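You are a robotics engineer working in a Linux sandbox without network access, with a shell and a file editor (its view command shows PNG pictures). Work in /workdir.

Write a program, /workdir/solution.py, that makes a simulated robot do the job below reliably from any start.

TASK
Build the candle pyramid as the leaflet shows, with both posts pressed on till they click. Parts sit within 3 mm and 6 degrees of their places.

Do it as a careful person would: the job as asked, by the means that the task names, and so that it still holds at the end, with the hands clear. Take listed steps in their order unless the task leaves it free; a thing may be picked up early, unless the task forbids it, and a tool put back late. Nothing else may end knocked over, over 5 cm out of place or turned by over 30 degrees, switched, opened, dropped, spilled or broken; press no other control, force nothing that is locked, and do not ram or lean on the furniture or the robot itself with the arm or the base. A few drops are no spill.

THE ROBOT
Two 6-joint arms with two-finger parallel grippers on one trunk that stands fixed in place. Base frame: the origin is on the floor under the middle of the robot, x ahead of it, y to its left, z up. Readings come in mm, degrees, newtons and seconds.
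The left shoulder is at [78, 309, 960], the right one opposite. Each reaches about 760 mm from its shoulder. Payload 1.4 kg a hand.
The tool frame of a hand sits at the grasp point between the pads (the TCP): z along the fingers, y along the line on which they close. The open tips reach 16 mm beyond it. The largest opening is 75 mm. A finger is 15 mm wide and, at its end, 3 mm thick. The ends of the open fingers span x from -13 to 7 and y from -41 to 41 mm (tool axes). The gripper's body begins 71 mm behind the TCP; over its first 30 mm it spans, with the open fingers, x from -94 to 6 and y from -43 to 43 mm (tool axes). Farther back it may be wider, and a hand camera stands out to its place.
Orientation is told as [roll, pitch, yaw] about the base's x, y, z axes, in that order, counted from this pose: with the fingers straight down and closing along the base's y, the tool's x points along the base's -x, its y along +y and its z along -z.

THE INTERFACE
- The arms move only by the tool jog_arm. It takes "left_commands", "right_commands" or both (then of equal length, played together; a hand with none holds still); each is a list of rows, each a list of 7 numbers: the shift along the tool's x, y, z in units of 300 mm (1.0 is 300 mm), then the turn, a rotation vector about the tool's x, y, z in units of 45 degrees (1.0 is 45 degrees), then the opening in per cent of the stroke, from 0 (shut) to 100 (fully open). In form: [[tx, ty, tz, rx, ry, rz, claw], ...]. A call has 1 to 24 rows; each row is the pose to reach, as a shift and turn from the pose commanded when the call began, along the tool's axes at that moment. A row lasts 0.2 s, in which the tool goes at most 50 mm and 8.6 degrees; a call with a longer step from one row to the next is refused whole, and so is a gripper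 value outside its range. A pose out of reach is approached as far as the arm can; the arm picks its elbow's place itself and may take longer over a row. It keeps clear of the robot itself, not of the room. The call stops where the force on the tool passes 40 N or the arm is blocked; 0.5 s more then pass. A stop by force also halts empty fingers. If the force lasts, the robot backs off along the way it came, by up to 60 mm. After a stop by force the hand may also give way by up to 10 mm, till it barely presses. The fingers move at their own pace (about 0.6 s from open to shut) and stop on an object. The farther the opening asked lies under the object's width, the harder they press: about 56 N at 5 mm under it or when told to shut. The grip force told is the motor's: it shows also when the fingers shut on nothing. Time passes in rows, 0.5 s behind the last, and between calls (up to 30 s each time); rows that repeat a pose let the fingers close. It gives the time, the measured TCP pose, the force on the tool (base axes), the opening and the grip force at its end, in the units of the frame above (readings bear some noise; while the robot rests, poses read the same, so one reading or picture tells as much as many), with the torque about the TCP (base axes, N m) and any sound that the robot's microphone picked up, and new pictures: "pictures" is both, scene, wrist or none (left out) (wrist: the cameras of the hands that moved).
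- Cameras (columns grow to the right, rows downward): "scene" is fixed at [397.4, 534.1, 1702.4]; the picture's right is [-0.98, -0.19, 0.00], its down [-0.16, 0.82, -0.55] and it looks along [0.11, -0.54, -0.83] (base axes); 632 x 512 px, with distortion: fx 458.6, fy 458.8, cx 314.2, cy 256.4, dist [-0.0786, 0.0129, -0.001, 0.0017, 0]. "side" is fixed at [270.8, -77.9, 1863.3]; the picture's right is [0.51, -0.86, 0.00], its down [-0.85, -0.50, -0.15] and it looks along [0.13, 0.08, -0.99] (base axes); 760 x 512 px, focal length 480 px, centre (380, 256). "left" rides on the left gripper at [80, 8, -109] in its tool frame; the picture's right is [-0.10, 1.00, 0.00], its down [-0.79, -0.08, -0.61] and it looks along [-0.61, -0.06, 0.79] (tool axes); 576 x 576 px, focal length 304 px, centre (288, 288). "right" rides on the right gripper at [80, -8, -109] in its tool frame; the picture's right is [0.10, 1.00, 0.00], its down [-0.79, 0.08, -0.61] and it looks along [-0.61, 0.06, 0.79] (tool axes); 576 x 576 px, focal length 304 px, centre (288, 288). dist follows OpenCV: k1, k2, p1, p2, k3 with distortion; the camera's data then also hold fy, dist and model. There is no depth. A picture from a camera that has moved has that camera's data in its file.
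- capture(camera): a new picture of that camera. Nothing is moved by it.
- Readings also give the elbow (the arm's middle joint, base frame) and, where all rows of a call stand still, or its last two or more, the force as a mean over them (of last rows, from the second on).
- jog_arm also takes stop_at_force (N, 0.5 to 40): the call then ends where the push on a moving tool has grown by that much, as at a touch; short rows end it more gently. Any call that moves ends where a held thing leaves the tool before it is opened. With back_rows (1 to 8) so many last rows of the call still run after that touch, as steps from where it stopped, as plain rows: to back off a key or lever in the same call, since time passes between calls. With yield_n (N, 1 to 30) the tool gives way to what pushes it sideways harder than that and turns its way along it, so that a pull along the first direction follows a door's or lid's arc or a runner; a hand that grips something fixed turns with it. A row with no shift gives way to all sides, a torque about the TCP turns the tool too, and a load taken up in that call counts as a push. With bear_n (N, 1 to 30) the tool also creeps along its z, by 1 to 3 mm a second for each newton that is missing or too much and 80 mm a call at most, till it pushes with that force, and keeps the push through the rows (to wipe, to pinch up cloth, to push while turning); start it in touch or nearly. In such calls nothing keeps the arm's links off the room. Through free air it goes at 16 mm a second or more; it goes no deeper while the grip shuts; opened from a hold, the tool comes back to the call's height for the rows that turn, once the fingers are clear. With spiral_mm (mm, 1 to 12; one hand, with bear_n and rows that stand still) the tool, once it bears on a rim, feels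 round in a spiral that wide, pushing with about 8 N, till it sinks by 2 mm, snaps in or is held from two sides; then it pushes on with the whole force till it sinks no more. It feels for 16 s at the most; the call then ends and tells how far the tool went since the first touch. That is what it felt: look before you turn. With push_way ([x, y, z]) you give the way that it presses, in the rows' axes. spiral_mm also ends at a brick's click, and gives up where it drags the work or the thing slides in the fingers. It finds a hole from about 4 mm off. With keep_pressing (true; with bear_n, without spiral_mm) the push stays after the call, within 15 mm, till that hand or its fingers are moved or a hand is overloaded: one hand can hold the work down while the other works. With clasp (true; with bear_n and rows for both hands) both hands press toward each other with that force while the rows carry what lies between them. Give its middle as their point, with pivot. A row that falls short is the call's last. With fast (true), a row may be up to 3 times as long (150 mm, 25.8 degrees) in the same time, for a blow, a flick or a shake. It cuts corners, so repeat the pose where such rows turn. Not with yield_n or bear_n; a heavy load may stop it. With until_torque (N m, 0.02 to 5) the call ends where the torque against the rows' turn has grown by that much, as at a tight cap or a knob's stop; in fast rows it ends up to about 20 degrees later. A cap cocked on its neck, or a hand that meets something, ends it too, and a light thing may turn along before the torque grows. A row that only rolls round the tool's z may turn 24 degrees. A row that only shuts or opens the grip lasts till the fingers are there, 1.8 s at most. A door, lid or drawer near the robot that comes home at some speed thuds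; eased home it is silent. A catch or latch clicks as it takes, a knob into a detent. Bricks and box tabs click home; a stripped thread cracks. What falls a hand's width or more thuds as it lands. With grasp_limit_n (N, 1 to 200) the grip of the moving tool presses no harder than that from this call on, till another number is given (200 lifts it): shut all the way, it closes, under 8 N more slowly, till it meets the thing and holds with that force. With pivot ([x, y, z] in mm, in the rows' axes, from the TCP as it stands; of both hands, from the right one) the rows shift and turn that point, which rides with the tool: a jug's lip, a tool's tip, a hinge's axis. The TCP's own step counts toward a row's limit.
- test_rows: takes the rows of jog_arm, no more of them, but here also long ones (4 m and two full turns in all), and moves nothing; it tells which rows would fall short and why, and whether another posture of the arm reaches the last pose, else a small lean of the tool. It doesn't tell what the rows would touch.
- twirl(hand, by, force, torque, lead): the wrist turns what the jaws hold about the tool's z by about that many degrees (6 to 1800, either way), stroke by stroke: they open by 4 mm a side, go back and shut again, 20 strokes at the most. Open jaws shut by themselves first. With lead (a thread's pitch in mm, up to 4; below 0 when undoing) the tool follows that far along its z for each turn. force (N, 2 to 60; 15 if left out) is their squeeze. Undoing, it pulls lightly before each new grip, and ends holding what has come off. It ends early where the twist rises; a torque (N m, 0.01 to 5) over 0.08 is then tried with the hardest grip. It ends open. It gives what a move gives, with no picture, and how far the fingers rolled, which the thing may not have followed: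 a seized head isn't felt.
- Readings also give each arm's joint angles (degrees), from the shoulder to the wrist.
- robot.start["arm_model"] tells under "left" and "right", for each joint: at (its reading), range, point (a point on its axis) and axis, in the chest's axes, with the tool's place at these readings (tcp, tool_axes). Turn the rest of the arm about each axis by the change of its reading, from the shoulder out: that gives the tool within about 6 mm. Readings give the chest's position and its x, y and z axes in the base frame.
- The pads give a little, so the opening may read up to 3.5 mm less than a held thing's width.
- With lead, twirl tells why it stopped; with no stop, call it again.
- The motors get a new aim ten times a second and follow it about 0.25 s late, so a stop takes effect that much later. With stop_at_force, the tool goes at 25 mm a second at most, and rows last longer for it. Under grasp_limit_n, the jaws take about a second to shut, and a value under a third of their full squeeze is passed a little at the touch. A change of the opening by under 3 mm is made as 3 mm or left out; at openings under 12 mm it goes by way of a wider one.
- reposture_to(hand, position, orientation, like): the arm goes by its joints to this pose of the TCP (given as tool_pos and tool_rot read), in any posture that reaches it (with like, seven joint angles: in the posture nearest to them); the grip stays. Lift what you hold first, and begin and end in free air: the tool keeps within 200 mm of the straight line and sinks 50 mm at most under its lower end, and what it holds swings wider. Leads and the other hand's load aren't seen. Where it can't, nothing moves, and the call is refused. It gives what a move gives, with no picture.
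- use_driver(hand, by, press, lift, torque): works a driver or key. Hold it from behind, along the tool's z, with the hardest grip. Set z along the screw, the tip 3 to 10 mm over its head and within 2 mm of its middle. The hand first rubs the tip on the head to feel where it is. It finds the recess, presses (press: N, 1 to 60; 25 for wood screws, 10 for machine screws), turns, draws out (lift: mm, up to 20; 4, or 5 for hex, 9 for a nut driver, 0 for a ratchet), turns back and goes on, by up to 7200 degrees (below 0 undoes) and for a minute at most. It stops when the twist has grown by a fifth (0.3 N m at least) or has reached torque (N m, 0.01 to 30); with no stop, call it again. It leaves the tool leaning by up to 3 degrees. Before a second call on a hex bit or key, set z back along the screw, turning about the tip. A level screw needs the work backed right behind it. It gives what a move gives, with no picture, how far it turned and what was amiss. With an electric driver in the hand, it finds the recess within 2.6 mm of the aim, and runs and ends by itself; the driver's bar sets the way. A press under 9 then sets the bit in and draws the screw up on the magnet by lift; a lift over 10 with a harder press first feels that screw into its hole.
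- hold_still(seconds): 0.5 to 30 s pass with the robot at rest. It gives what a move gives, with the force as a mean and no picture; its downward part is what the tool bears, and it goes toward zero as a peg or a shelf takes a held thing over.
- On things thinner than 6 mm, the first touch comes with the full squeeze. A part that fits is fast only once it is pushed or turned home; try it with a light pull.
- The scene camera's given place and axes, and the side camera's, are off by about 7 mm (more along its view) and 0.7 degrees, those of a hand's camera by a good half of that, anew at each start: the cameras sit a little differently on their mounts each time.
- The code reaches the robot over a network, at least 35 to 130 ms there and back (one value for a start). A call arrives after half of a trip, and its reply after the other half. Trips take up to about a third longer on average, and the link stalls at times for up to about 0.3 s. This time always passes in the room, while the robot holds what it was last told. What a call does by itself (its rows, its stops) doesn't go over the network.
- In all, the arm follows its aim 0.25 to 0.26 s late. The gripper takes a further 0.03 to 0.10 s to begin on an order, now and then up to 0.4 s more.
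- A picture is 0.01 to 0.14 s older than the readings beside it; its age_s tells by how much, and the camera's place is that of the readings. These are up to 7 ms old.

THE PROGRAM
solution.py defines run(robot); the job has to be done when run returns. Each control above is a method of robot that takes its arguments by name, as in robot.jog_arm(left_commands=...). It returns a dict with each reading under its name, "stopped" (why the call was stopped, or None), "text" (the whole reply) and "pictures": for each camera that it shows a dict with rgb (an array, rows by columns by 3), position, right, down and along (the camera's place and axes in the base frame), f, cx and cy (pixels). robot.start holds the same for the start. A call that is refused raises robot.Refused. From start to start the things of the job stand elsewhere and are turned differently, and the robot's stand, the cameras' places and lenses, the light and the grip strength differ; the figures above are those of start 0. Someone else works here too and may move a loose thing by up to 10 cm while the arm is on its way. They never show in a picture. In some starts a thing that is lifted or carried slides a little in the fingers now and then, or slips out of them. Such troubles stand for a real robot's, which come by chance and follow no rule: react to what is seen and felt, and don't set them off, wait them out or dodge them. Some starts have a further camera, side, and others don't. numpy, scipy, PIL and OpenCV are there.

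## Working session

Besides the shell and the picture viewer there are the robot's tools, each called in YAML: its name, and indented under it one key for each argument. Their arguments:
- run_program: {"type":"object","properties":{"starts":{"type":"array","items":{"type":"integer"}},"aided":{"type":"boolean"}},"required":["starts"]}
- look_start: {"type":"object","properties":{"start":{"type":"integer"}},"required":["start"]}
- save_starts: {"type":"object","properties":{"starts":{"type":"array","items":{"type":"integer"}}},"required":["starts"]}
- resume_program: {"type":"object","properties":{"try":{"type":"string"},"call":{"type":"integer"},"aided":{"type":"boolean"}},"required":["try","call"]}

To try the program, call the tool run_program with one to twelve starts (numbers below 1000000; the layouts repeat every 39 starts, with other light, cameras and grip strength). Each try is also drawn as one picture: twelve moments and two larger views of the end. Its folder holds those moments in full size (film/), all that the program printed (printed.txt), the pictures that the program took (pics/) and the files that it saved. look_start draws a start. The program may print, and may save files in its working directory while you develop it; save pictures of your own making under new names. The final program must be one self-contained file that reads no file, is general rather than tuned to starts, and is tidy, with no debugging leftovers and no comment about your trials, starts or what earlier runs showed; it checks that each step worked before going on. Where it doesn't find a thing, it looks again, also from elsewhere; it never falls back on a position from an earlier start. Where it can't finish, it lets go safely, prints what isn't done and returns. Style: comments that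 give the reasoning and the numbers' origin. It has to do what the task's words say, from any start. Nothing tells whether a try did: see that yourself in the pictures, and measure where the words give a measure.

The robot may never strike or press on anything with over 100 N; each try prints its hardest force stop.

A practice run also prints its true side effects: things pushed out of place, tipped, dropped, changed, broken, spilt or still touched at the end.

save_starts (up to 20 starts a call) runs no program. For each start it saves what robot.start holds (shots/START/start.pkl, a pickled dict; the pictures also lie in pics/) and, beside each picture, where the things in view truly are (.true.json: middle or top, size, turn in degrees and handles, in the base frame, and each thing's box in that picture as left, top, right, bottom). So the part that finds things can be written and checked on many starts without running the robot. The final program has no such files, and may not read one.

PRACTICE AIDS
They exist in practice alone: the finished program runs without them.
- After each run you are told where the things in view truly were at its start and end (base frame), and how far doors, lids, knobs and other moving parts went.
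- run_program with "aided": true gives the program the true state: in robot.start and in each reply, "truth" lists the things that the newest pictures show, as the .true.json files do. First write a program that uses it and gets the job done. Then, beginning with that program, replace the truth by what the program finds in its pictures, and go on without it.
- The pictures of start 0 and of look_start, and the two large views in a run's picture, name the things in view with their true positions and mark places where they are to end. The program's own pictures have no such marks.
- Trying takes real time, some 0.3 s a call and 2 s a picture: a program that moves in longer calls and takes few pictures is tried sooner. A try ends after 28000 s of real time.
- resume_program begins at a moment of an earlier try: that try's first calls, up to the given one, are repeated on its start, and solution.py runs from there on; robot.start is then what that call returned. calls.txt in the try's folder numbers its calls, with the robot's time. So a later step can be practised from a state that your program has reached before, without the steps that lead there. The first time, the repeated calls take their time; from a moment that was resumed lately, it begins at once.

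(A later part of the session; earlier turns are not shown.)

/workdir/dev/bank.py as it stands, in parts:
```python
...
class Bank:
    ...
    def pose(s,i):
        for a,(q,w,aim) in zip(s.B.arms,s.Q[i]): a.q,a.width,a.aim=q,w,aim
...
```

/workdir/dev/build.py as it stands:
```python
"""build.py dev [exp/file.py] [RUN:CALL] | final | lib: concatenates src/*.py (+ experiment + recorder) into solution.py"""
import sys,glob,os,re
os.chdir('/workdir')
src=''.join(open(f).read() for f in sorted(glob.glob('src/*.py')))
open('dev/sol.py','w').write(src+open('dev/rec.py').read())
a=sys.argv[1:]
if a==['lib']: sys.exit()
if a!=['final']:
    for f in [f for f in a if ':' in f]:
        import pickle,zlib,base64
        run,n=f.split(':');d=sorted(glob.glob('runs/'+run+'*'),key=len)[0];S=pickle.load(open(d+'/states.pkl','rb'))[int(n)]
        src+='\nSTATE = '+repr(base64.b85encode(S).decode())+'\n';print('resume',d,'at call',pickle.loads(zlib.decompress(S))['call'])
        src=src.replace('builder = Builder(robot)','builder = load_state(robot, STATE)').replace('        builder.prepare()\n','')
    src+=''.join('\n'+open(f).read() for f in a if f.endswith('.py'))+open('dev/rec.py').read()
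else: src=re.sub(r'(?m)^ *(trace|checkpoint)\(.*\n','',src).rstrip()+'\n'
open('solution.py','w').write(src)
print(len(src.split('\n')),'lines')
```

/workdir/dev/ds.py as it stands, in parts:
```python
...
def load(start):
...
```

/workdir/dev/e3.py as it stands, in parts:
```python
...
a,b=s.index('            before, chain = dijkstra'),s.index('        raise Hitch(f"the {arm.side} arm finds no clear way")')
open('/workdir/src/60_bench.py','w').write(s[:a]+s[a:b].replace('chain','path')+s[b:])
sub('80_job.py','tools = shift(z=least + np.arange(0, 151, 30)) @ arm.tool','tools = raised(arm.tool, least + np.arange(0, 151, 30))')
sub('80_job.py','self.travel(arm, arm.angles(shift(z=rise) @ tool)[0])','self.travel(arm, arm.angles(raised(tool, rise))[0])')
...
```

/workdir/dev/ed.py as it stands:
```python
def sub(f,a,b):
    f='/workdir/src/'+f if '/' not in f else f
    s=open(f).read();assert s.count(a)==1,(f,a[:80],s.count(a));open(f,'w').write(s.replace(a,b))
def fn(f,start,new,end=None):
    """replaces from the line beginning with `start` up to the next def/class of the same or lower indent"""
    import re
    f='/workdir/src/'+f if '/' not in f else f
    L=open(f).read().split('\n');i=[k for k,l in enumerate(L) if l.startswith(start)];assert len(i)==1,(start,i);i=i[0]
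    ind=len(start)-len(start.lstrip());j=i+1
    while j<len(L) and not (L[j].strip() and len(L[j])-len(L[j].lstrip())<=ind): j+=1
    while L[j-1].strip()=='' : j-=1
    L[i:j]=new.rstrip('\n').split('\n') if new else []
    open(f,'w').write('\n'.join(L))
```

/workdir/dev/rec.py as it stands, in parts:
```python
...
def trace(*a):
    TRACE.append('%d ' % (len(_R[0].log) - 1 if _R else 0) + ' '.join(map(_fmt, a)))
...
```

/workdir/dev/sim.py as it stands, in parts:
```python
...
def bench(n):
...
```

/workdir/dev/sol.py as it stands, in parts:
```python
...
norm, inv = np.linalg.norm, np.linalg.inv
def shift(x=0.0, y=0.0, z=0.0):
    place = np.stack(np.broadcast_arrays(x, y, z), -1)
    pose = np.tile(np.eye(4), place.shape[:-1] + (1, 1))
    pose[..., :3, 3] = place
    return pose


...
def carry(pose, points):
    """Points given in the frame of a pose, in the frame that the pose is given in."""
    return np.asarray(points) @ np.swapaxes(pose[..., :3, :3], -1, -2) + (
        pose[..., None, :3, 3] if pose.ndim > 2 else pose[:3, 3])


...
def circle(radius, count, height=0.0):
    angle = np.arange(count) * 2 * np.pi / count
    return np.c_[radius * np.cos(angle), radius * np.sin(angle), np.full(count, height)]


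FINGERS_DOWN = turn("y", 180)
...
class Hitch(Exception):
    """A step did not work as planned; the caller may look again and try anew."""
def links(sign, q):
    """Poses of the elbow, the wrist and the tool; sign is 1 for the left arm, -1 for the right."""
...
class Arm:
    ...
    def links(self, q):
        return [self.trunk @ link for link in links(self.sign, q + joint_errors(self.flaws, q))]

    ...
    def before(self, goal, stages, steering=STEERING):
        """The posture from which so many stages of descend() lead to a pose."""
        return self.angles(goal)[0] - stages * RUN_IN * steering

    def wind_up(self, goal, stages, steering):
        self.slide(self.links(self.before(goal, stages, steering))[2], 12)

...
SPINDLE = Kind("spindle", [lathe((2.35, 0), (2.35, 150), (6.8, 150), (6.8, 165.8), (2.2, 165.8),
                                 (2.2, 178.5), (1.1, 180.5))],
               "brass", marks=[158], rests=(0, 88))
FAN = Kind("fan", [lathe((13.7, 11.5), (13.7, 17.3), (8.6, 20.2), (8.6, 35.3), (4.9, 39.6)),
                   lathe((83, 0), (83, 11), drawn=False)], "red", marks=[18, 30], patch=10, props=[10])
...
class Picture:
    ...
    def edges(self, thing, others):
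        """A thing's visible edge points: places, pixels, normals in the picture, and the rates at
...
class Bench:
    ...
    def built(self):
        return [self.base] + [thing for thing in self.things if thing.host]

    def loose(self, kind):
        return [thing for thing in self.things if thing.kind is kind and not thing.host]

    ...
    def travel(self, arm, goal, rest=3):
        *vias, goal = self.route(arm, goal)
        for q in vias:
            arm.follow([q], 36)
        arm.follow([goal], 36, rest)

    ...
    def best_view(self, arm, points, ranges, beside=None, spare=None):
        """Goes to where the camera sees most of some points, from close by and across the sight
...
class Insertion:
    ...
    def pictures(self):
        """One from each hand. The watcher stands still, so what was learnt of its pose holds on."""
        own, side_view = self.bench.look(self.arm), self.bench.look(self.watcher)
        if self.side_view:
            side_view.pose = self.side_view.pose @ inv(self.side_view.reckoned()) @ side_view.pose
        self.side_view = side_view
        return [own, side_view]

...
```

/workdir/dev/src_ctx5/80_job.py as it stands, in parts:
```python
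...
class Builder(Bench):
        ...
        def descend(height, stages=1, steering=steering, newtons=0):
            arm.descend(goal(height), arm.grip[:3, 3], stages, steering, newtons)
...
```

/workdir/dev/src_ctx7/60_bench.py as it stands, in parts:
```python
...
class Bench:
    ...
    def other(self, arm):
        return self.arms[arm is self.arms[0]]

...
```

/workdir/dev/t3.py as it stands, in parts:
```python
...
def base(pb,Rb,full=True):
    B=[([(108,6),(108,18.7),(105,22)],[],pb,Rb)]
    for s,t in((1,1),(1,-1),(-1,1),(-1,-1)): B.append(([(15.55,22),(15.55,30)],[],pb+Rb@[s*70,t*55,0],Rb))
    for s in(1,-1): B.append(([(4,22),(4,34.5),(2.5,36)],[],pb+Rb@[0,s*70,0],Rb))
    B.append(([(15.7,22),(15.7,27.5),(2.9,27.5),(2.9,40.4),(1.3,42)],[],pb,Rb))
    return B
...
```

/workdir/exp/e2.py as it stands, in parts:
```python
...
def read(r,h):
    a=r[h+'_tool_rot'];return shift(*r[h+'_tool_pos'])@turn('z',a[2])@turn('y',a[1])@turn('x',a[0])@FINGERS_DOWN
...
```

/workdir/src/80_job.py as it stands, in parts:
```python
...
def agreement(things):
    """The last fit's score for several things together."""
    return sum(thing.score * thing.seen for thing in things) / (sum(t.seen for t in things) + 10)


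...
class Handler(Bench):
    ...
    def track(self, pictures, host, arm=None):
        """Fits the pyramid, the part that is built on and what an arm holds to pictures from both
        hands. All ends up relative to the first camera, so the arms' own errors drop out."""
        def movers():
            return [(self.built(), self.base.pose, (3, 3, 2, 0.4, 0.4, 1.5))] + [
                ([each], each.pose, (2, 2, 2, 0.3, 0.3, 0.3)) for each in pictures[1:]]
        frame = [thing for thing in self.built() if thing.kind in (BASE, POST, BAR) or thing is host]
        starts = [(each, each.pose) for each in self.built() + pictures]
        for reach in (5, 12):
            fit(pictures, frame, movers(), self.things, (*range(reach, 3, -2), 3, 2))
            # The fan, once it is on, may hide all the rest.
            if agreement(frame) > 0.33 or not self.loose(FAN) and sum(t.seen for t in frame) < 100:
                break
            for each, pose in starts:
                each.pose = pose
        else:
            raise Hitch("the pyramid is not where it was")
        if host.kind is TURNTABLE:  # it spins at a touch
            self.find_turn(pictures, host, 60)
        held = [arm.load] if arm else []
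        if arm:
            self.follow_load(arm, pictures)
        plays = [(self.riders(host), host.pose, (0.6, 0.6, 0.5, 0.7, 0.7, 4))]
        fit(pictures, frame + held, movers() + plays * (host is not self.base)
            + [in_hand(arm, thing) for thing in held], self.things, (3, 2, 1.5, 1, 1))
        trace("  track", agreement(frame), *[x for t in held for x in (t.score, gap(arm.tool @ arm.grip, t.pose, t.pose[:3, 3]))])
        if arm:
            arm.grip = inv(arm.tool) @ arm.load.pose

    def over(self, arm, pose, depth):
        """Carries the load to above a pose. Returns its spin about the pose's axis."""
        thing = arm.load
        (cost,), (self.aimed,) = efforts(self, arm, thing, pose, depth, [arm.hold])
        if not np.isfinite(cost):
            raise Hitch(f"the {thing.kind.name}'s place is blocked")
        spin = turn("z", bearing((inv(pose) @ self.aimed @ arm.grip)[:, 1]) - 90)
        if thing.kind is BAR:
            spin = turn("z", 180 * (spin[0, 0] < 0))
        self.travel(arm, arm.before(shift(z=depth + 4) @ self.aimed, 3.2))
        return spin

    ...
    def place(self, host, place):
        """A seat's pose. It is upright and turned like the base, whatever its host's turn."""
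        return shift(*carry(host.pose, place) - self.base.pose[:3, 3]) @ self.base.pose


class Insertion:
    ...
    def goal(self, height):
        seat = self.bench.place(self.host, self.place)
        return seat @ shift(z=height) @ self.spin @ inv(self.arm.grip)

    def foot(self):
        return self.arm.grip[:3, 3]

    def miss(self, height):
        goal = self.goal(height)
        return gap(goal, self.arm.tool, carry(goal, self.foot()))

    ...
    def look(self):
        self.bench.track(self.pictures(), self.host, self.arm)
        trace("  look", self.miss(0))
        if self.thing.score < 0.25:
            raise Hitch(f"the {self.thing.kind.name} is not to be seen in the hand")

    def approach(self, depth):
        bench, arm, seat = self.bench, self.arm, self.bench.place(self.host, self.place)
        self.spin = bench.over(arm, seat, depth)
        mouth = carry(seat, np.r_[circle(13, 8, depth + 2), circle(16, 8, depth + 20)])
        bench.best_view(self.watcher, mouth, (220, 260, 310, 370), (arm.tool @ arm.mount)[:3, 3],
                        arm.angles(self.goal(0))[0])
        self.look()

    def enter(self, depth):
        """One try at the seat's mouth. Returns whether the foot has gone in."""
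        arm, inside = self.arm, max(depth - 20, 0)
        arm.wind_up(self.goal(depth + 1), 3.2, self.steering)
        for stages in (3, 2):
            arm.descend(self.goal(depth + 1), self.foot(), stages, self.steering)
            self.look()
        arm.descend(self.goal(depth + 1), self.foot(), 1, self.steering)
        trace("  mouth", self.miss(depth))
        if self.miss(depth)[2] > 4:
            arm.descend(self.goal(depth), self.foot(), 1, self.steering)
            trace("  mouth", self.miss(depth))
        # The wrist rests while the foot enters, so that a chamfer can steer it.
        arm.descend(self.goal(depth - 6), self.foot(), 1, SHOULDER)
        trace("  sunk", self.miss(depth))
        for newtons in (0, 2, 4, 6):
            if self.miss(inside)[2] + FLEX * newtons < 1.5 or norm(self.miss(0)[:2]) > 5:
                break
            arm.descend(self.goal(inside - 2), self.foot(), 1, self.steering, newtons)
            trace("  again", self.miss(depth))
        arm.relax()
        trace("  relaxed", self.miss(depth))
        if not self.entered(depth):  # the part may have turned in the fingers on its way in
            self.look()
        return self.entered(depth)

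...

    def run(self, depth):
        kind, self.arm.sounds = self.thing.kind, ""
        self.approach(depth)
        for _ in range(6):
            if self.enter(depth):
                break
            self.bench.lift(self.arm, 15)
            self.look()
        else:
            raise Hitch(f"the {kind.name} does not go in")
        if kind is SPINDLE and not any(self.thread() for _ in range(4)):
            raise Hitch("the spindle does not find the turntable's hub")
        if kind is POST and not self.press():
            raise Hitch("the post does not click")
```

View /workdir/v/x.png

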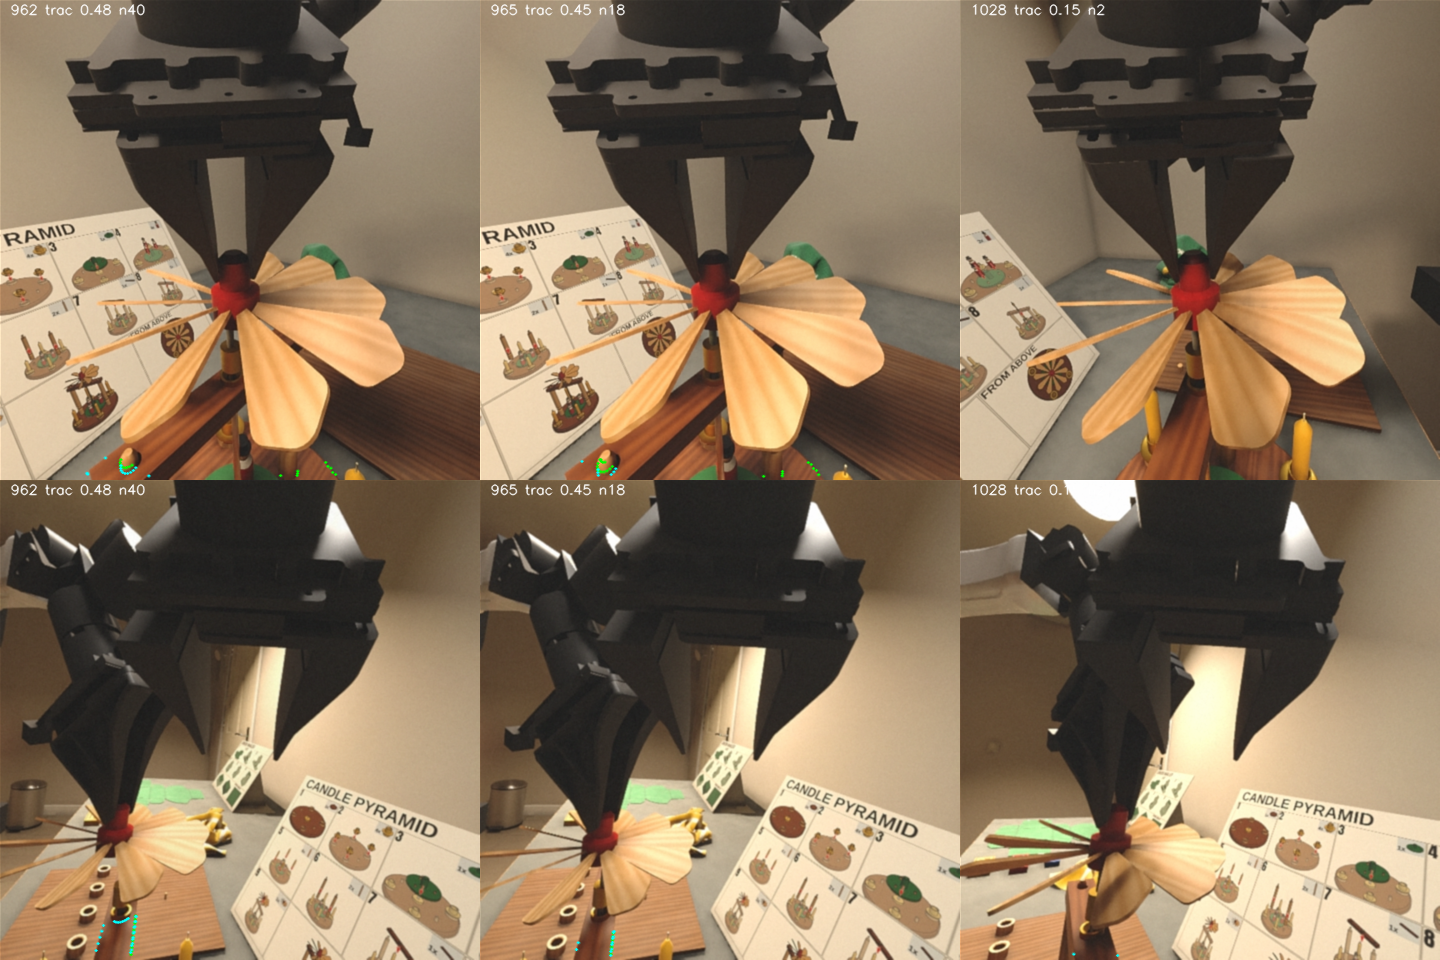

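```bash
cd /workdir/dev; python - <<'E'
from ed import *
f='80_job.py'
sub(f,'''            # The fan, once it is on, may hide all the rest.
            if agreement(frame) > 0.33 or not self.loose(FAN) and sum(t.seen for t in frame) < 100:
''','''            if agreement(frame) > 0.33 or shaded and sum(thing.seen for thing in frame) < 100:
''')
sub(f,'''        starts = [(each, each.pose) for each in self.built() + pictures]
''','''        starts = [(each, each.pose) for each in self.built() + pictures]
        shaded = host.kind is SPINDLE or not self.loose(FAN)  # the fan may hide all the rest
''')
sub(f,'''        bench.best_view(self.watcher, mouth,''','''        if self.thing.kind is FAN:  # only a level look gets under its vanes
            self.thing.pose = seat @ shift(z=depth)
            mouth = carry(seat, np.r_[circle(9, 8, -12), circle(9, 8, 0)])
        bench.best_view(self.watcher, mouth,''')
sub(f,'''        arm, inside = self.arm, max(depth - 20, 0)
        arm.wind_up(self.goal(depth + 1), 3.2, self.steering)
        for stages in (3, 2):
            arm.descend(self.goal(depth + 1), self.foot(), stages, self.steering)
            self.look()
        arm.descend(self.goal(depth + 1), self.foot(), 1, self.steering)
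        trace("  mouth", self.miss(depth))
''','''        # The spindle's foot swings far at a small turn of the wrist, so it is lined up higher.
        arm, long = self.arm, self.thing.kind is SPINDLE
        above, inside = (depth + 9, depth - 11) if long else (depth + 1, 0)
        arm.wind_up(self.goal(above), 3.2, self.steering)
        for stages in (3, 2):
            arm.descend(self.goal(above), self.foot(), stages, self.steering)
            self.look()
        for _ in range(3 if long else 1):
            arm.descend(self.goal(above), self.foot(), 1, self.steering)
            trace("  mouth", self.miss(depth))
            if norm(self.miss(0)[:2]) < 2.5:
                break
''')
sub(f,'''        self.travel(arm, arm.before(shift(z=depth + 4) @ self.aimed, 3.2))''','''        self.travel(arm, arm.before(shift(z=depth + 4 + 8 * (thing.kind is SPINDLE)) @ self.aimed, 3.2))''')
sub(f,'''    def run(self, depth):''','''    def centre(self):
        """The plays of bar, spindle and fan add up to 3 mm if they all lie the same way. Bringing
        the fan a little beyond the axis sets them against each other."""
        offset = self.bench.place(self.host, self.place)[:2, 3] - self.bench.base.pose[:2, 3]
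        self.arm.descend(shift(*-1.4 * offset) @ self.goal(self.miss(0)[2]), self.foot())
        trace("  centre", offset, self.miss(0))

    def run(self, depth):''')
sub(f,'''            raise Hitch("the post does not click")''','''            raise Hitch("the post does not click")
        if kind is FAN:
            self.centre()''')
E
python build.py lib; cat sim.py | head -70; cat ../exp/late.py
```

```text
"""python sim.py N...: runs build() on a synthetic bench (layout N%39, seed N) with mock arms and mock vision."""
import os;os.environ['OPENBLAS_NUM_THREADS']='1'
import sys,pickle,json,glob,time,io,contextlib,sol
from sol import *
from mock import Mock
cv2.setNumThreads(1);np.set_printoptions(precision=1,suppress=True,linewidth=200)
NAMES={'brass candle cup':CUP,'pyramid candle':CANDLE,'turntable':TURNTABLE,'carol singer':SINGER,'cross bar':BAR,'spindle':SPINDLE,'fan wheel':FAN,'pyramid base':BASE}
class Robot(Mock):
    def jog_arm(s,left_commands=None,right_commands=None,**k):
        a=s.b.arms[left_commands is None];R=np.array(left_commands or right_commands);D=shift(*R[:,:3].T*300);D[:,:3,:3]=Rotation.from_rotvec(R[:,3:6]*45,degrees=True).as_matrix()
        q=angles(a.sign,links(a.sign,a.aim)[2]@D)
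        class N: links=staticmethod(lambda q:links(a.sign,q));load=None
        c,r=spheres(N,q,a.width);g=(slab_distance(c)-r).min()
        if g<3: trace('WARN guard %.0f'%g)
        s.thick=HOLDS[a.load.kind].widths[a.hold] if a.load else s.next if R[-1,6]==0 else 0
        return Mock.jog_arm(s,left_commands,right_commands)
    def capture(s,camera):
        s.log.append(0);a=s.b.arms[camera=='right'];C=links(a.sign,s.q.get(a.side,a.q))[2]@a.given_mount
        return {'pictures':{camera:dict(position=C[:3,3],right=C[:3,0],down=C[:3,1],along=C[:3,2],f=304,cx=288,cy=288)}}
def pinit(s,arm,raw,arms):
    s.arm,s.focal,s.centre=arm,304,np.array([287.5,287.5]);s.postures={e:(e.q.copy(),e.width) for e in arms};s.tone=np.zeros((576,576,0));s.refresh()
Picture.__init__=pinit
def mfit(pictures,things,movers,others,*a):
    c=sys._getframe(1).f_code.co_name
    for t in things:
        t.score,t.seen=.6,200
        if c in('locate','sits','follow_load'):
            n=sum(len(p.edges(t,others)[0]) for p in pictures)
            if n<50: trace('WARN',c,t.kind.name,'seen',n)
sol.fit=mfit;sol.snap=lambda *a:0.5;Handler.find_turn=lambda *a:0;Builder.take_stock=lambda s:0;sol.checkpoint=lambda b,seat:trace('==',seat and seat[0].name);sol.PATIENCE=6
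tk,pr=Handler.take,Arm.press
def take(s,a,t,h): s.robot.next=HOLDS[t.kind].widths[h];tk(s,a,t,h)
def press(a,p,n): trace('strain',abs(a.strain(p,30)).max());a.sounds='snap'
Handler.take,Arm.press=take,press
def bench(n):
    rng=np.random.default_rng(n);T={}
    for f in glob.glob(f'/workdir/shots/{n%39}/pics/*.true.json'):
        for t in json.load(open(f))['things']: T[(t['name'],tuple(t['centre']))]=t
    R=Robot();R.start=pickle.load(open(f'/workdir/shots/{n%39}/start.pkl','rb'));B=R.b=Builder(R);sol._R[:]=[R]
    sp=np.array([t for t in T.values() if t['name']=='spindle'][0]['centre'][:2])
    d=GROUND[...,:2]-sp;tray=(d[...,0]>-255)&(d[...,0]<68)&((d[...,1]>-40)&(d[...,1]<207)|(d[...,1]>492)&(d[...,1]<737));B.floor=np.where(tray,TRAY,TABLE)
    for t in sorted(T.values(),key=lambda t:t['name']!='pyramid base'):
        k=NAMES[t['name']];c=np.array(t['centre'],float)
        if t['tilt']>15: P=turn('z',rng.uniform(0,360))@turn('y',t['tilt']);P=shift(*c-carry(P,(0,0,k.height/2)))@P
        else: P=shift(*c[:2],TRAY if t['foot_top_z'][0]>744 else TABLE)@turn('z',t['yaw']+90)
        B.things.append(Thing(k,P))
        if k in HOLDERS: B.things.append(Thing(HOLDERS[k],shift(*c[:2],TRAY)))
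    B.things+=[Thing(POST,shift(*sp+(0,y),TRAY)) for y in(85,165)];B.base=B.things[0];B.unknown=0
    rims=np.concatenate([t.middle()+circle(t.kind.radius+25,16) for t in B.things])
    among=cv2.fillConvexPoly(np.zeros(tray.shape,np.uint8),cv2.convexHull(np.int32(cell(rims)[::-1]).T),1)>0
    B.room=3*sum(distance_transform_edt(among&(d[...,0]>-300)&l) for l in(tray,~tray))
    B.wall=B.base.pose[1,3]-WALL;B.back=max(t.middle()[0]+t.kind.radius for t in B.things)
    for a in B.arms: a.q=a.aim=PARKED.copy();a.flaws[:]=0
    return B
def go(n):
    B=bench(n);sol.TRACE.clear();t=time.process_time();end='OK'
    with contextlib.redirect_stdout(io.StringIO()):
        try: B.build()
        except Hitch as h: end='FAIL'
        B.leave()
    o=[];k=None
    for l in sol.TRACE:
        w=l.split()
        if w[1]=='plan':
            if w[2]!=k: k=w[2];o.append('|'+k[:3])
            o.append('%.0f'%float(w[-1]))
        if 'tilt' in w: o[-1]+='*'*('stop' in w)+('(%.0f)'%float(w[3]) if k in('post','bar','spindle','fan') else '')
        if w[1]=='strain': o[-1]+='s%.0f'%float(w[2])
        if w[1] in('HITCH','WARN') and o[-1:]!=['<'+' '.join(w[2:])[:45]+'>']: o.append('<'+' '.join(w[2:])[:45]+'>')
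    print(n,end,B.base.pose[:2,3].round(),round(bearing(B.base.pose[:,0])),' '.join(o),'calls',len(B.robot.log),'cpu',round(time.process_time()-t),flush=True);return B

STEPS = [s for s in STEPS if s[0] in (TURNTABLE, POST, BAR, SPINDLE, FAN)]
LIMIT = (2400, 4)
```

```bash
cd /workdir/dev; cat mock.py | head -30; python - <<'E'
from ed import *
sub('./sim.py',"""sol.fit=mfit""","""def mfit2(pictures,things,movers,others,*a):
    mfit0(pictures,things,movers,others,*a)
    if things[-1].kind is FAN and len(things)>2:
        n=len(pictures[1].edges([t for t in things if t.kind is SPINDLE][0],others)[0])
        if n<20: trace('WARN spindle seen',n)
sol.fit=mfit""")
s=open('sim.py').read().replace("def mfit2(pictures,things,movers,others,*a):\n    mfit0(pictures,things,movers,others,*a)\n","");open('sim.py','w').write(s)
E
(python sim.py 0 6 13 18 19 > /tmp/a.txt 2>&1 & python sim.py 24 28 37 16 2 > /tmp/b.txt 2>&1; wait); cat /tmp/a.txt /tmp/b.txt | cut -c1-300
```

```text
"""Smoke test: perfect arms, pictures drawn from nothing (blank) -> exercises the error paths."""
import sys,pickle,zlib,time;sys.path.insert(0,'/workdir/dev')
import sol;from sol import *
from replay import Fake
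class Mock:
    class Refused(Exception): pass
    def __init__(s): s.log=[0];s.b=None;s.q={}
    def jog_arm(s,left_commands=None,right_commands=None,**k):
        s.log.append(0);a=s.b.arms[left_commands is None];r=np.array((left_commands or right_commands)[-1])
        T=links(a.sign,a.aim)[2];D=shift(*r[:3]*300);D[:3,:3]=Rotation.from_rotvec(r[3:6]*45,degrees=True).as_matrix();T=T@D
        aim=angles(a.sign,T)-BALANCE;q=s.q[a.side]=np.clip(s.q.get(a.side,a.q),aim-FRICTION,aim+FRICTION);T=links(a.sign,q)[2]
        e=Rotation.from_matrix((T@inv(FINGERS_DOWN))[:3,:3]).as_euler('xyz',degrees=True)
        s.last={'stopped':None,'text':'',a.side+'_tool_pos':T[:3,3],a.side+'_tool_rot':e,a.side+'_width':max(r[6]*.75,s.thick)};return s.last
    def reposture_to(s,hand,**k): return s.last
    def capture(s,camera):
        s.log.append(0);a=s.b.arms[camera=='right'];C=links(a.sign,s.q.get(a.side,a.q))[2]@a.given_mount
        return {'pictures':{camera:dict(rgb=np.random.randint(100,104,(576,576,3)).astype(np.uint8),position=C[:3,3],right=C[:3,0],down=C[:3,1],along=C[:3,2],f=304,cx=288,cy=288)}}
def old(path):
    S=pickle.load(open(path,'rb'));R=Mock();R.thick=0;R.b=load_state(R,zlib.compress(pickle.dumps(S)));sol._R[:]=[R];return R.b
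if __name__=='__main__':
    b=old('/workdir/runs/021_start0/post.pkl');sol.PATIENCE=2;t=time.time()
    try: b.build()
    except Hitch as h: print('H',h)
    b.leave();print('\n'.join(sol.TRACE[:12]),time.time()-t)
    # vision always agrees
    def fit(pictures,things,movers,others,*a):
        for t in things: t.score,t.seen=.6,200
    sol.fit=fit;sol.snap=lambda *a:0.5;sol.TRACE.clear();sol.PATIENCE=3
    b=old('/workdir/runs/021_start0/cup.pkl');sq=Arm.squeeze;pr=Arm.press
    def squeeze(a,n): b.robot.thick=HOLDS[b.handled.kind].widths[0];sq(a,n);a.width=b.robot.thick=HOLDS[b.handled.kind].widths[H[0]]
Traceback (most recent call last):
  File "/workdir/dev/sim.py", line 75, in <module>
    for n in sys.argv[1:]: go(int(n))
                           ~~^^^^^^^^
  File "/workdir/dev/sim.py", line 61, in go
    try: B.build()
         ~~~~~~~^^
  File "/workdir/dev/sol.py", line 1860, in build
    self.advance(*seat)
    ~~~~~~~~~~~~^^^^^^^
  File "/workdir/dev/sol.py", line 1783, in advance
    self.take(arm, thing, hold)
    ~~~~~~~~~^^^^^^^^^^^^^^^^^^
  File "/workdir/dev/sim.py", line 35, in take
    def take(s,a,t,h): s.robot.next=HOLDS[t.kind].widths[h];tk(s,a,t,h)
                                                            ~~^^^^^^^^^
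  File "/workdir/dev/sol.py", line 1452, in take
    self.open_around(arm, thing, tool, width)
    ~~~~~~~~~~~~~~~~^^^^^^^^^^^^^^^^^^^^^^^^^
  File "/workdir/dev/sol.py", line 1439, in open_around
    arm.set_width(width + 2 * max([GAP - 3, *spares]))
    ~~~~~~~~~~~~~^^^^^^^^^^^^^^^^^^^^^^^^^^^^^^^^^^^^^
  File "/workdir/dev/sol.py", line 323, in set_width
    self.send([self.aim])
    ~~~~~~~~~^^^^^^^^^^^^
  File "/workdir/dev/sol.py", line 207, in send
    arm.note(reply, bool(trouble))
    ~~~~~~~~^^^^^^^^^^^^^^^^^^^^^^
  File "/workdir/dev/sol.py", line 168, in note
    roll, pitch, yaw = reply[self.side + "_tool_rot"]
                       ~~~~~^^^^^^^^^^^^^^^^^^^^^^^^^
KeyError: 'right_tool_rot'
Traceback (most recent call last):
  File "/workdir/dev/sim.py", line 75, in <module>
    for n in sys.argv[1:]: go(int(n))
                           ~~^^^^^^^^
  File "/workdir/dev/sim.py", line 61, in go
    try: B.build()
         ~~~~~~~^^
  File "/workdir/dev/sol.py", line 1860, in build
    self.advance(*seat)
    ~~~~~~~~~~~~^^^^^^^
  File "/workdir/dev/sol.py", line 1783, in advance
    self.take(arm, thing, hold)
    ~~~~~~~~~^^^^^^^^^^^^^^^^^^
  File "/workdir/dev/sim.py", line 35, in take
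    def take(s,a,t,h): s.robot.next=HOLDS[t.kind].widths[h];tk(s,a,t,h)
                                                            ~~^^^^^^^^^
  File "/workdir/dev/sol.py", line 1452, in take
    self.open_around(arm, thing, tool, width)
    ~~~~~~~~~~~~~~~~^^^^^^^^^^^^^^^^^^^^^^^^^
  File "/workdir/dev/sol.py", line 1439, in open_around
    arm.set_width(width + 2 * max([GAP - 3, *spares]))
    ~~~~~~~~~~~~~^^^^^^^^^^^^^^^^^^^^^^^^^^^^^^^^^^^^^
  File "/workdir/dev/sol.py", line 323, in set_width
    self.send([self.aim])
    ~~~~~~~~~^^^^^^^^^^^^
  File "/workdir/dev/sol.py", line 207, in send
    arm.note(reply, bool(trouble))
    ~~~~~~~~^^^^^^^^^^^^^^^^^^^^^^
  File "/workdir/dev/sol.py", line 168, in note
    roll, pitch, yaw = reply[self.side + "_tool_rot"]
                       ~~~~~^^^^^^^^^^^^^^^^^^^^^^^^^
KeyError: 'right_tool_rot'
```

```bash
cd /workdir/dev; python - <<'E'
import pickle
L=pickle.load(open('../runs/034_start180/log.pkl','rb'))
for i in (1,2,3,656,657,661): print(i,L[i][0],[k for k in L[i][1] if 'comm' in k or 'hand' in k],list(L[i][2]))
print(L[656][2]['text'])
E
```

```text
1 jog_arm ['right_commands'] ['stopped', 'text', 'clock', 'left_tool_pos', 'left_tool_rot', 'left_force', 'left_ft_torque', 'left_width', 'left_grasp_force', 'left_joint angles', 'left_elbow', 'right_tool_pos', 'right_tool_rot', 'right_force', 'right_ft_torque', 'right_width', 'right_grasp_force', 'right_joint angles', 'right_elbow', "right joints allow a turn about the tool's z of", 'chest position', 'chest axes', 'truth', 'pictures', 'real', 'cpu']
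2 reposture_to ['hand'] ['stopped', 'text', 'clock', 'left_tool_pos', 'left_tool_rot', 'left_force', 'left_ft_torque', 'left_width', 'left_grasp_force', 'left_joint angles', 'left_elbow', 'right_tool_pos', 'right_tool_rot', 'right_force', 'right_ft_torque', 'right_width', 'right_grasp_force', 'right_joint angles', 'right_elbow', 'chest position', 'chest axes', 'truth', 'pictures', 'real', 'cpu']
3 jog_arm ['left_commands'] ['stopped', 'text', 'clock', 'left_tool_pos', 'left_tool_rot', 'left_force', 'left_mean force', 'left_ft_torque', 'left_width', 'left_grasp_force', 'left_joint angles', 'left_elbow', 'right_tool_pos', 'right_tool_rot', 'right_force', 'right_mean force', 'right_ft_torque', 'right_width', 'right_grasp_force', 'right_joint angles', 'right_elbow', "left joints allow a turn about the tool's z of", 'chest position', 'chest axes', 'truth', 'pictures', 'real', 'cpu']
656 jog_arm ['right_commands'] ['stopped', 'text', 'clock', 'left_tool_pos', 'left_tool_rot', 'left_force', 'left_ft_torque', 'left_width', 'left_grasp_force', 'left_joint angles', 'left_elbow', 'right_tool_pos', 'right_tool_rot', 'right_force', 'right_ft_torque', 'right_width', 'right_grasp_force', 'right_joint angles', 'right_elbow', "right joints allow a turn about the tool's z of", 'chest position', 'chest axes', 'heard', 'stops so far', 'stopped in row 13 (right hand)', 'truth', 'pictures', 'real', 'cpu']
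657 jog_arm ['right_commands'] ['stopped', 'text', 'clock', 'left_tool_pos', 'left_tool_rot', 'left_force', 'left_ft_torque', 'left_width', 'left_grasp_force', 'left_joint angles', 'left_elbow', 'right_tool_pos', 'right_tool_rot', 'right_force', 'right_ft_torque', 'right_width', 'right_grasp_force', 'right_joint angles', 'right_elbow', "right joints allow a turn about the tool's z of", 'chest position', 'chest axes', 'stops so far', 'truth', 'pictures', 'real', 'cpu']
661 capture [] ['stopped', 'text', 'taken', 'truth', 'pictures', 'real', 'cpu']
clock: 1205.6
left_tool_pos: [620.8, 125.5, 832.6]
left_tool_rot: [-0.7, -62.1, -44.6]
left_force: [-0.3, -0.5, -0.1]
left_ft_torque: [0.0, 0.05, -0.02]
left_width: 40.0
left_grasp_force: 0.2
left_joint angles: [10.1, 47.3, 0.0, 92.8, -17.3, 59.4, -17.9]
left_elbow: [270.9, 262.1, 1139.1]
right_tool_pos: [627.1, -3.7, 889.4]
right_tool_rot: [-3.6, -50.7, 26.1]
right_force: [-3.1, -2.3, 2.0]
right_ft_torque: [-0.17, 0.09, -0.07]
right_width: 18.9
right_grasp_force: 60.0
right_joint angles: [29.0, 54.0, 0.0, 58.7, 16.7, 95.9, 1.8]
right_elbow: [263.9, -187.2, 1115.1]
right joints allow a turn about the tool's z of: [110.0, -120.0]
chest position: [-0.0, 0.1, 959.8]
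chest axes: [[1.0, -0.0001, 0.0], [0.0001, 1.0, 0.0], [0.0, 0.0, 1.0]]
heard: snap
stops so far: 1
stopped in row 13 (right hand): the arm was blocked; the commanded pose is now the measured one
```

```bash
cd /workdir/dev; python - <<'E'
from ed import *
sub('./mock.py',"""a.side+'_width':max(r[6]*.75,s.thick)};return s.last""","""a.side+'_width':max(r[6]*.75,s.thick)}
        o=a.partner;T=links(o.sign,s.q.setdefault(o.side,o.q))[2]
        s.last.update({o.side+'_tool_pos':T[:3,3],o.side+'_tool_rot':Rotation.from_matrix((T@inv(FINGERS_DOWN))[:3,:3]).as_euler('xyz',degrees=True),o.side+'_width':o.width});return s.last""")
E
(python sim.py 0 6 13 18 19 > /tmp/a.txt 2>&1 & python sim.py 24 28 37 16 2 > /tmp/b.txt 2>&1; wait); cat /tmp/a.txt /tmp/b.txt | cut -c1-300 | tail -30
```

```text
0 OK [576. -29.] 0 |cup 2 2 1 1 |tur 1 |sin 10 1 2 |can 1 <locate candle seen 47> 2 <locate candle seen 46> <locate candle seen 48> 0 <locate candle seen 47> 1 <locate candle seen 47> |pos 3(48)s25 2(40)s20 |bar 4(40) |spi 3(60) |fan 3(52) <sits fan seen 0> calls 596 cpu 24
6 OK [460. -40.] 0 |cup 2 2 1 29* 1 |tur 0 |sin 13* 0 0 0 |can 0 <locate candle seen 46> 0 <locate candle seen 46> 0 <locate candle seen 48> 0 <locate candle seen 46> |pos 0(28)s12 0(20)s9 |bar 2(24) |spi 2(40) |fan 1(36) <sits fan seen 0> calls 640 cpu 49
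13 OK [374. -43.] -2 |cup 14* 2 1 1 1 |tur 0 |sin 0 0 0 |can 0 <locate candle seen 48> 0 <locate candle seen 48> 0 0 <locate candle seen 48> |pos 0(16)s9 0(8)s7 |bar 1(12) |spi 1(32) |fan 1(24) <sits fan seen 0> calls 634 cpu 41
18 OK [589.  72.] 0 |cup 2 3 1 1 |tur 1 |sin 6 3 1 |can 1 <locate candle seen 47> <locate candle seen 49> 2 <locate candle seen 47> <locate candle seen 43> 0 <locate candle seen 46> 0 <locate candle seen 48> |pos 7(60)s32 3(48)s24 |bar 5(52) |spi 5(68) |fan 2(44) <sits fan seen 0> calls 595 cpu 21
19 OK [548. -44.] 1 |cup 2 8* 2 1 1 |tur 0 |sin 11* 1 1 1 |can 1 <locate candle seen 48> <locate candle seen 49> 1 <locate candle seen 46> <locate candle seen 48> 1 <locate candle seen 46> 0 <locate candle seen 48> |pos 2(40)s20 2(40)s20 |bar 3(36) |spi 3(52) |fan 2(48) <sits fan seen 0> calls 635 c
24 OK [560.   5.] -97 |cup 8* 2 1 1 1 |tur 1 |sin 9* 10* 1 1 1 |can 1 <locate candle seen 47> 1 <locate candle seen 47> 0 <locate candle seen 48> 1 <locate candle seen 45> |pos 4(52)s27 1(32)s15 |bar 4(40) |spi 3(60) |fan 2(48) <sits candle seen 49> <sits fan seen 4> calls 654 cpu 36
28 OK [547.  59.] -6 |cup 1 2 0 1 |tur 0 |sin 2 1 2 |can 1 <locate candle seen 47> 1 <locate candle seen 46> <locate candle seen 48> 0 0 <locate candle seen 48> |pos 5(56)s30 1(36)s18 |bar 4(44) |spi 4(64) <the spindle is not in its seat> 2(52) |fan 1(40) <sits fan seen 0> calls 646 cpu 24
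37 OK [608.  18.] -3 |cup 3 3 1 2 |tur 1 |sin 4 4 1 |can 2 <locate candle seen 48> <locate candle seen 43> 2 <locate candle seen 49> <locate candle seen 43> 0 <locate candle seen 46> 1 <locate candle seen 44> <locate candle seen 49> |pos 6(60)s32 2(44)s23 |bar 5(52) |spi 4(68) <the spindle is not in
16 OK [343. -25.] -91 |cup 1 1 1 2 |tur 0 |sin 0 0 3 |can 0 <locate candle seen 49> 0 <locate candle seen 48> 0 <locate candle seen 49> 0 |pos 0(12)s9 0(8)s7 |bar 1(8) |spi 1(32) |fan 0(20) calls 606 cpu 28
2 OK [391.  81.] 0 |cup 1 3 1 1 |tur 0 |sin 1 1 2 |can 0 <locate candle seen 49> 0 <locate candle seen 49> 0 <locate candle seen 49> 0 <locate candle seen 49> |pos 1(36)s17 0(16)s9 |bar 2(28) |spi 2(44) |fan 0(16) <sits fan seen 0> calls 601 cpu 30
```

```bash
cd /workdir; ls; ls src dev exp runs | head -150; wc -l src/*
```

```text
dev
exp
pics
runs
shots
solution.py
src
start0
v
dev:
a1.py
a2.py
a3.py
a4.py
a5.py
a6.py
b1.py
b10.py
b11.py
b2.py
b3.py
b4.pkl
b4.py
b5.py
b6.py
b7.py
b8.py
b9.py
bank.py
build.py
c1.py
c2.py
c3.py
c3a.txt
c3b.txt
c4.py
c5.py
c6.py
cal6.pkl
cal6x.pkl
cal_39.pkl
cal_40.pkl
cal_41.pkl
cal_49.pkl
cal_52.pkl
cal_55.pkl
cal_57.pkl
cal_61.pkl
cal_64.pkl
cal_75.pkl
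cal_76.pkl
d1.py
d2.py
d3.py
d4.py
data.py
dims.py
ds.py
e1.py
e2.py
e3.py
ed.py
f1.py
f1a.txt
f1b.txt
f2.py
f3.py
f4.py
fitdev.py
floor_39.pkl
floor_40.pkl
floor_41.pkl
floor_49.pkl
floor_52.pkl
floor_55.pkl
floor_57.pkl
floor_61.pkl
floor_64.pkl
floor_75.pkl
floor_76.pkl
g1.py
g2.py
g3.py
g4.py
g5.py
g6.py
g7.py
g8.py
h1.py
h10.py
h11.py
h2.py
h3.py
h4.py
h5.py
h6.py
h7.py
h8.py
h9.py
hi.sh
l1.py
l2.py
l3.py
lay.py
lib0.py
lib1.py
mock.py
mv.py
p1.py
pl.py
r1.py
r10.py
r11.py
r12.py
r13.py
r14.py
r2.py
r3.py
r4.py
r5.py
r6.py
r7.pkl
r7.py
r8.py
r9.py
rec.py
replay.py
rp.py
s0.txt
s1.py
s1.txt
sim.py
sol.py
src_ctx5
src_ctx6
src_ctx7
st.py
t1.py
t2.py
t3.py
t4.py
t5.py
t6.py
util.py
w1.py

exp:
e1.py
e2.py
e3.py
e4.py
e5.py
e6.py
e7.py
e8.py
full.py
late.py
p1.py
sync.py
    77 src/10_poses.py
   260 src/20_arm.py
   217 src/30_shapes.py
   151 src/40_vision.py
   174 src/50_finding.py
   330 src/60_bench.py
   168 src/70_plan.py
   330 src/80_job.py
   189 src/90_run.py
  1896 total
```

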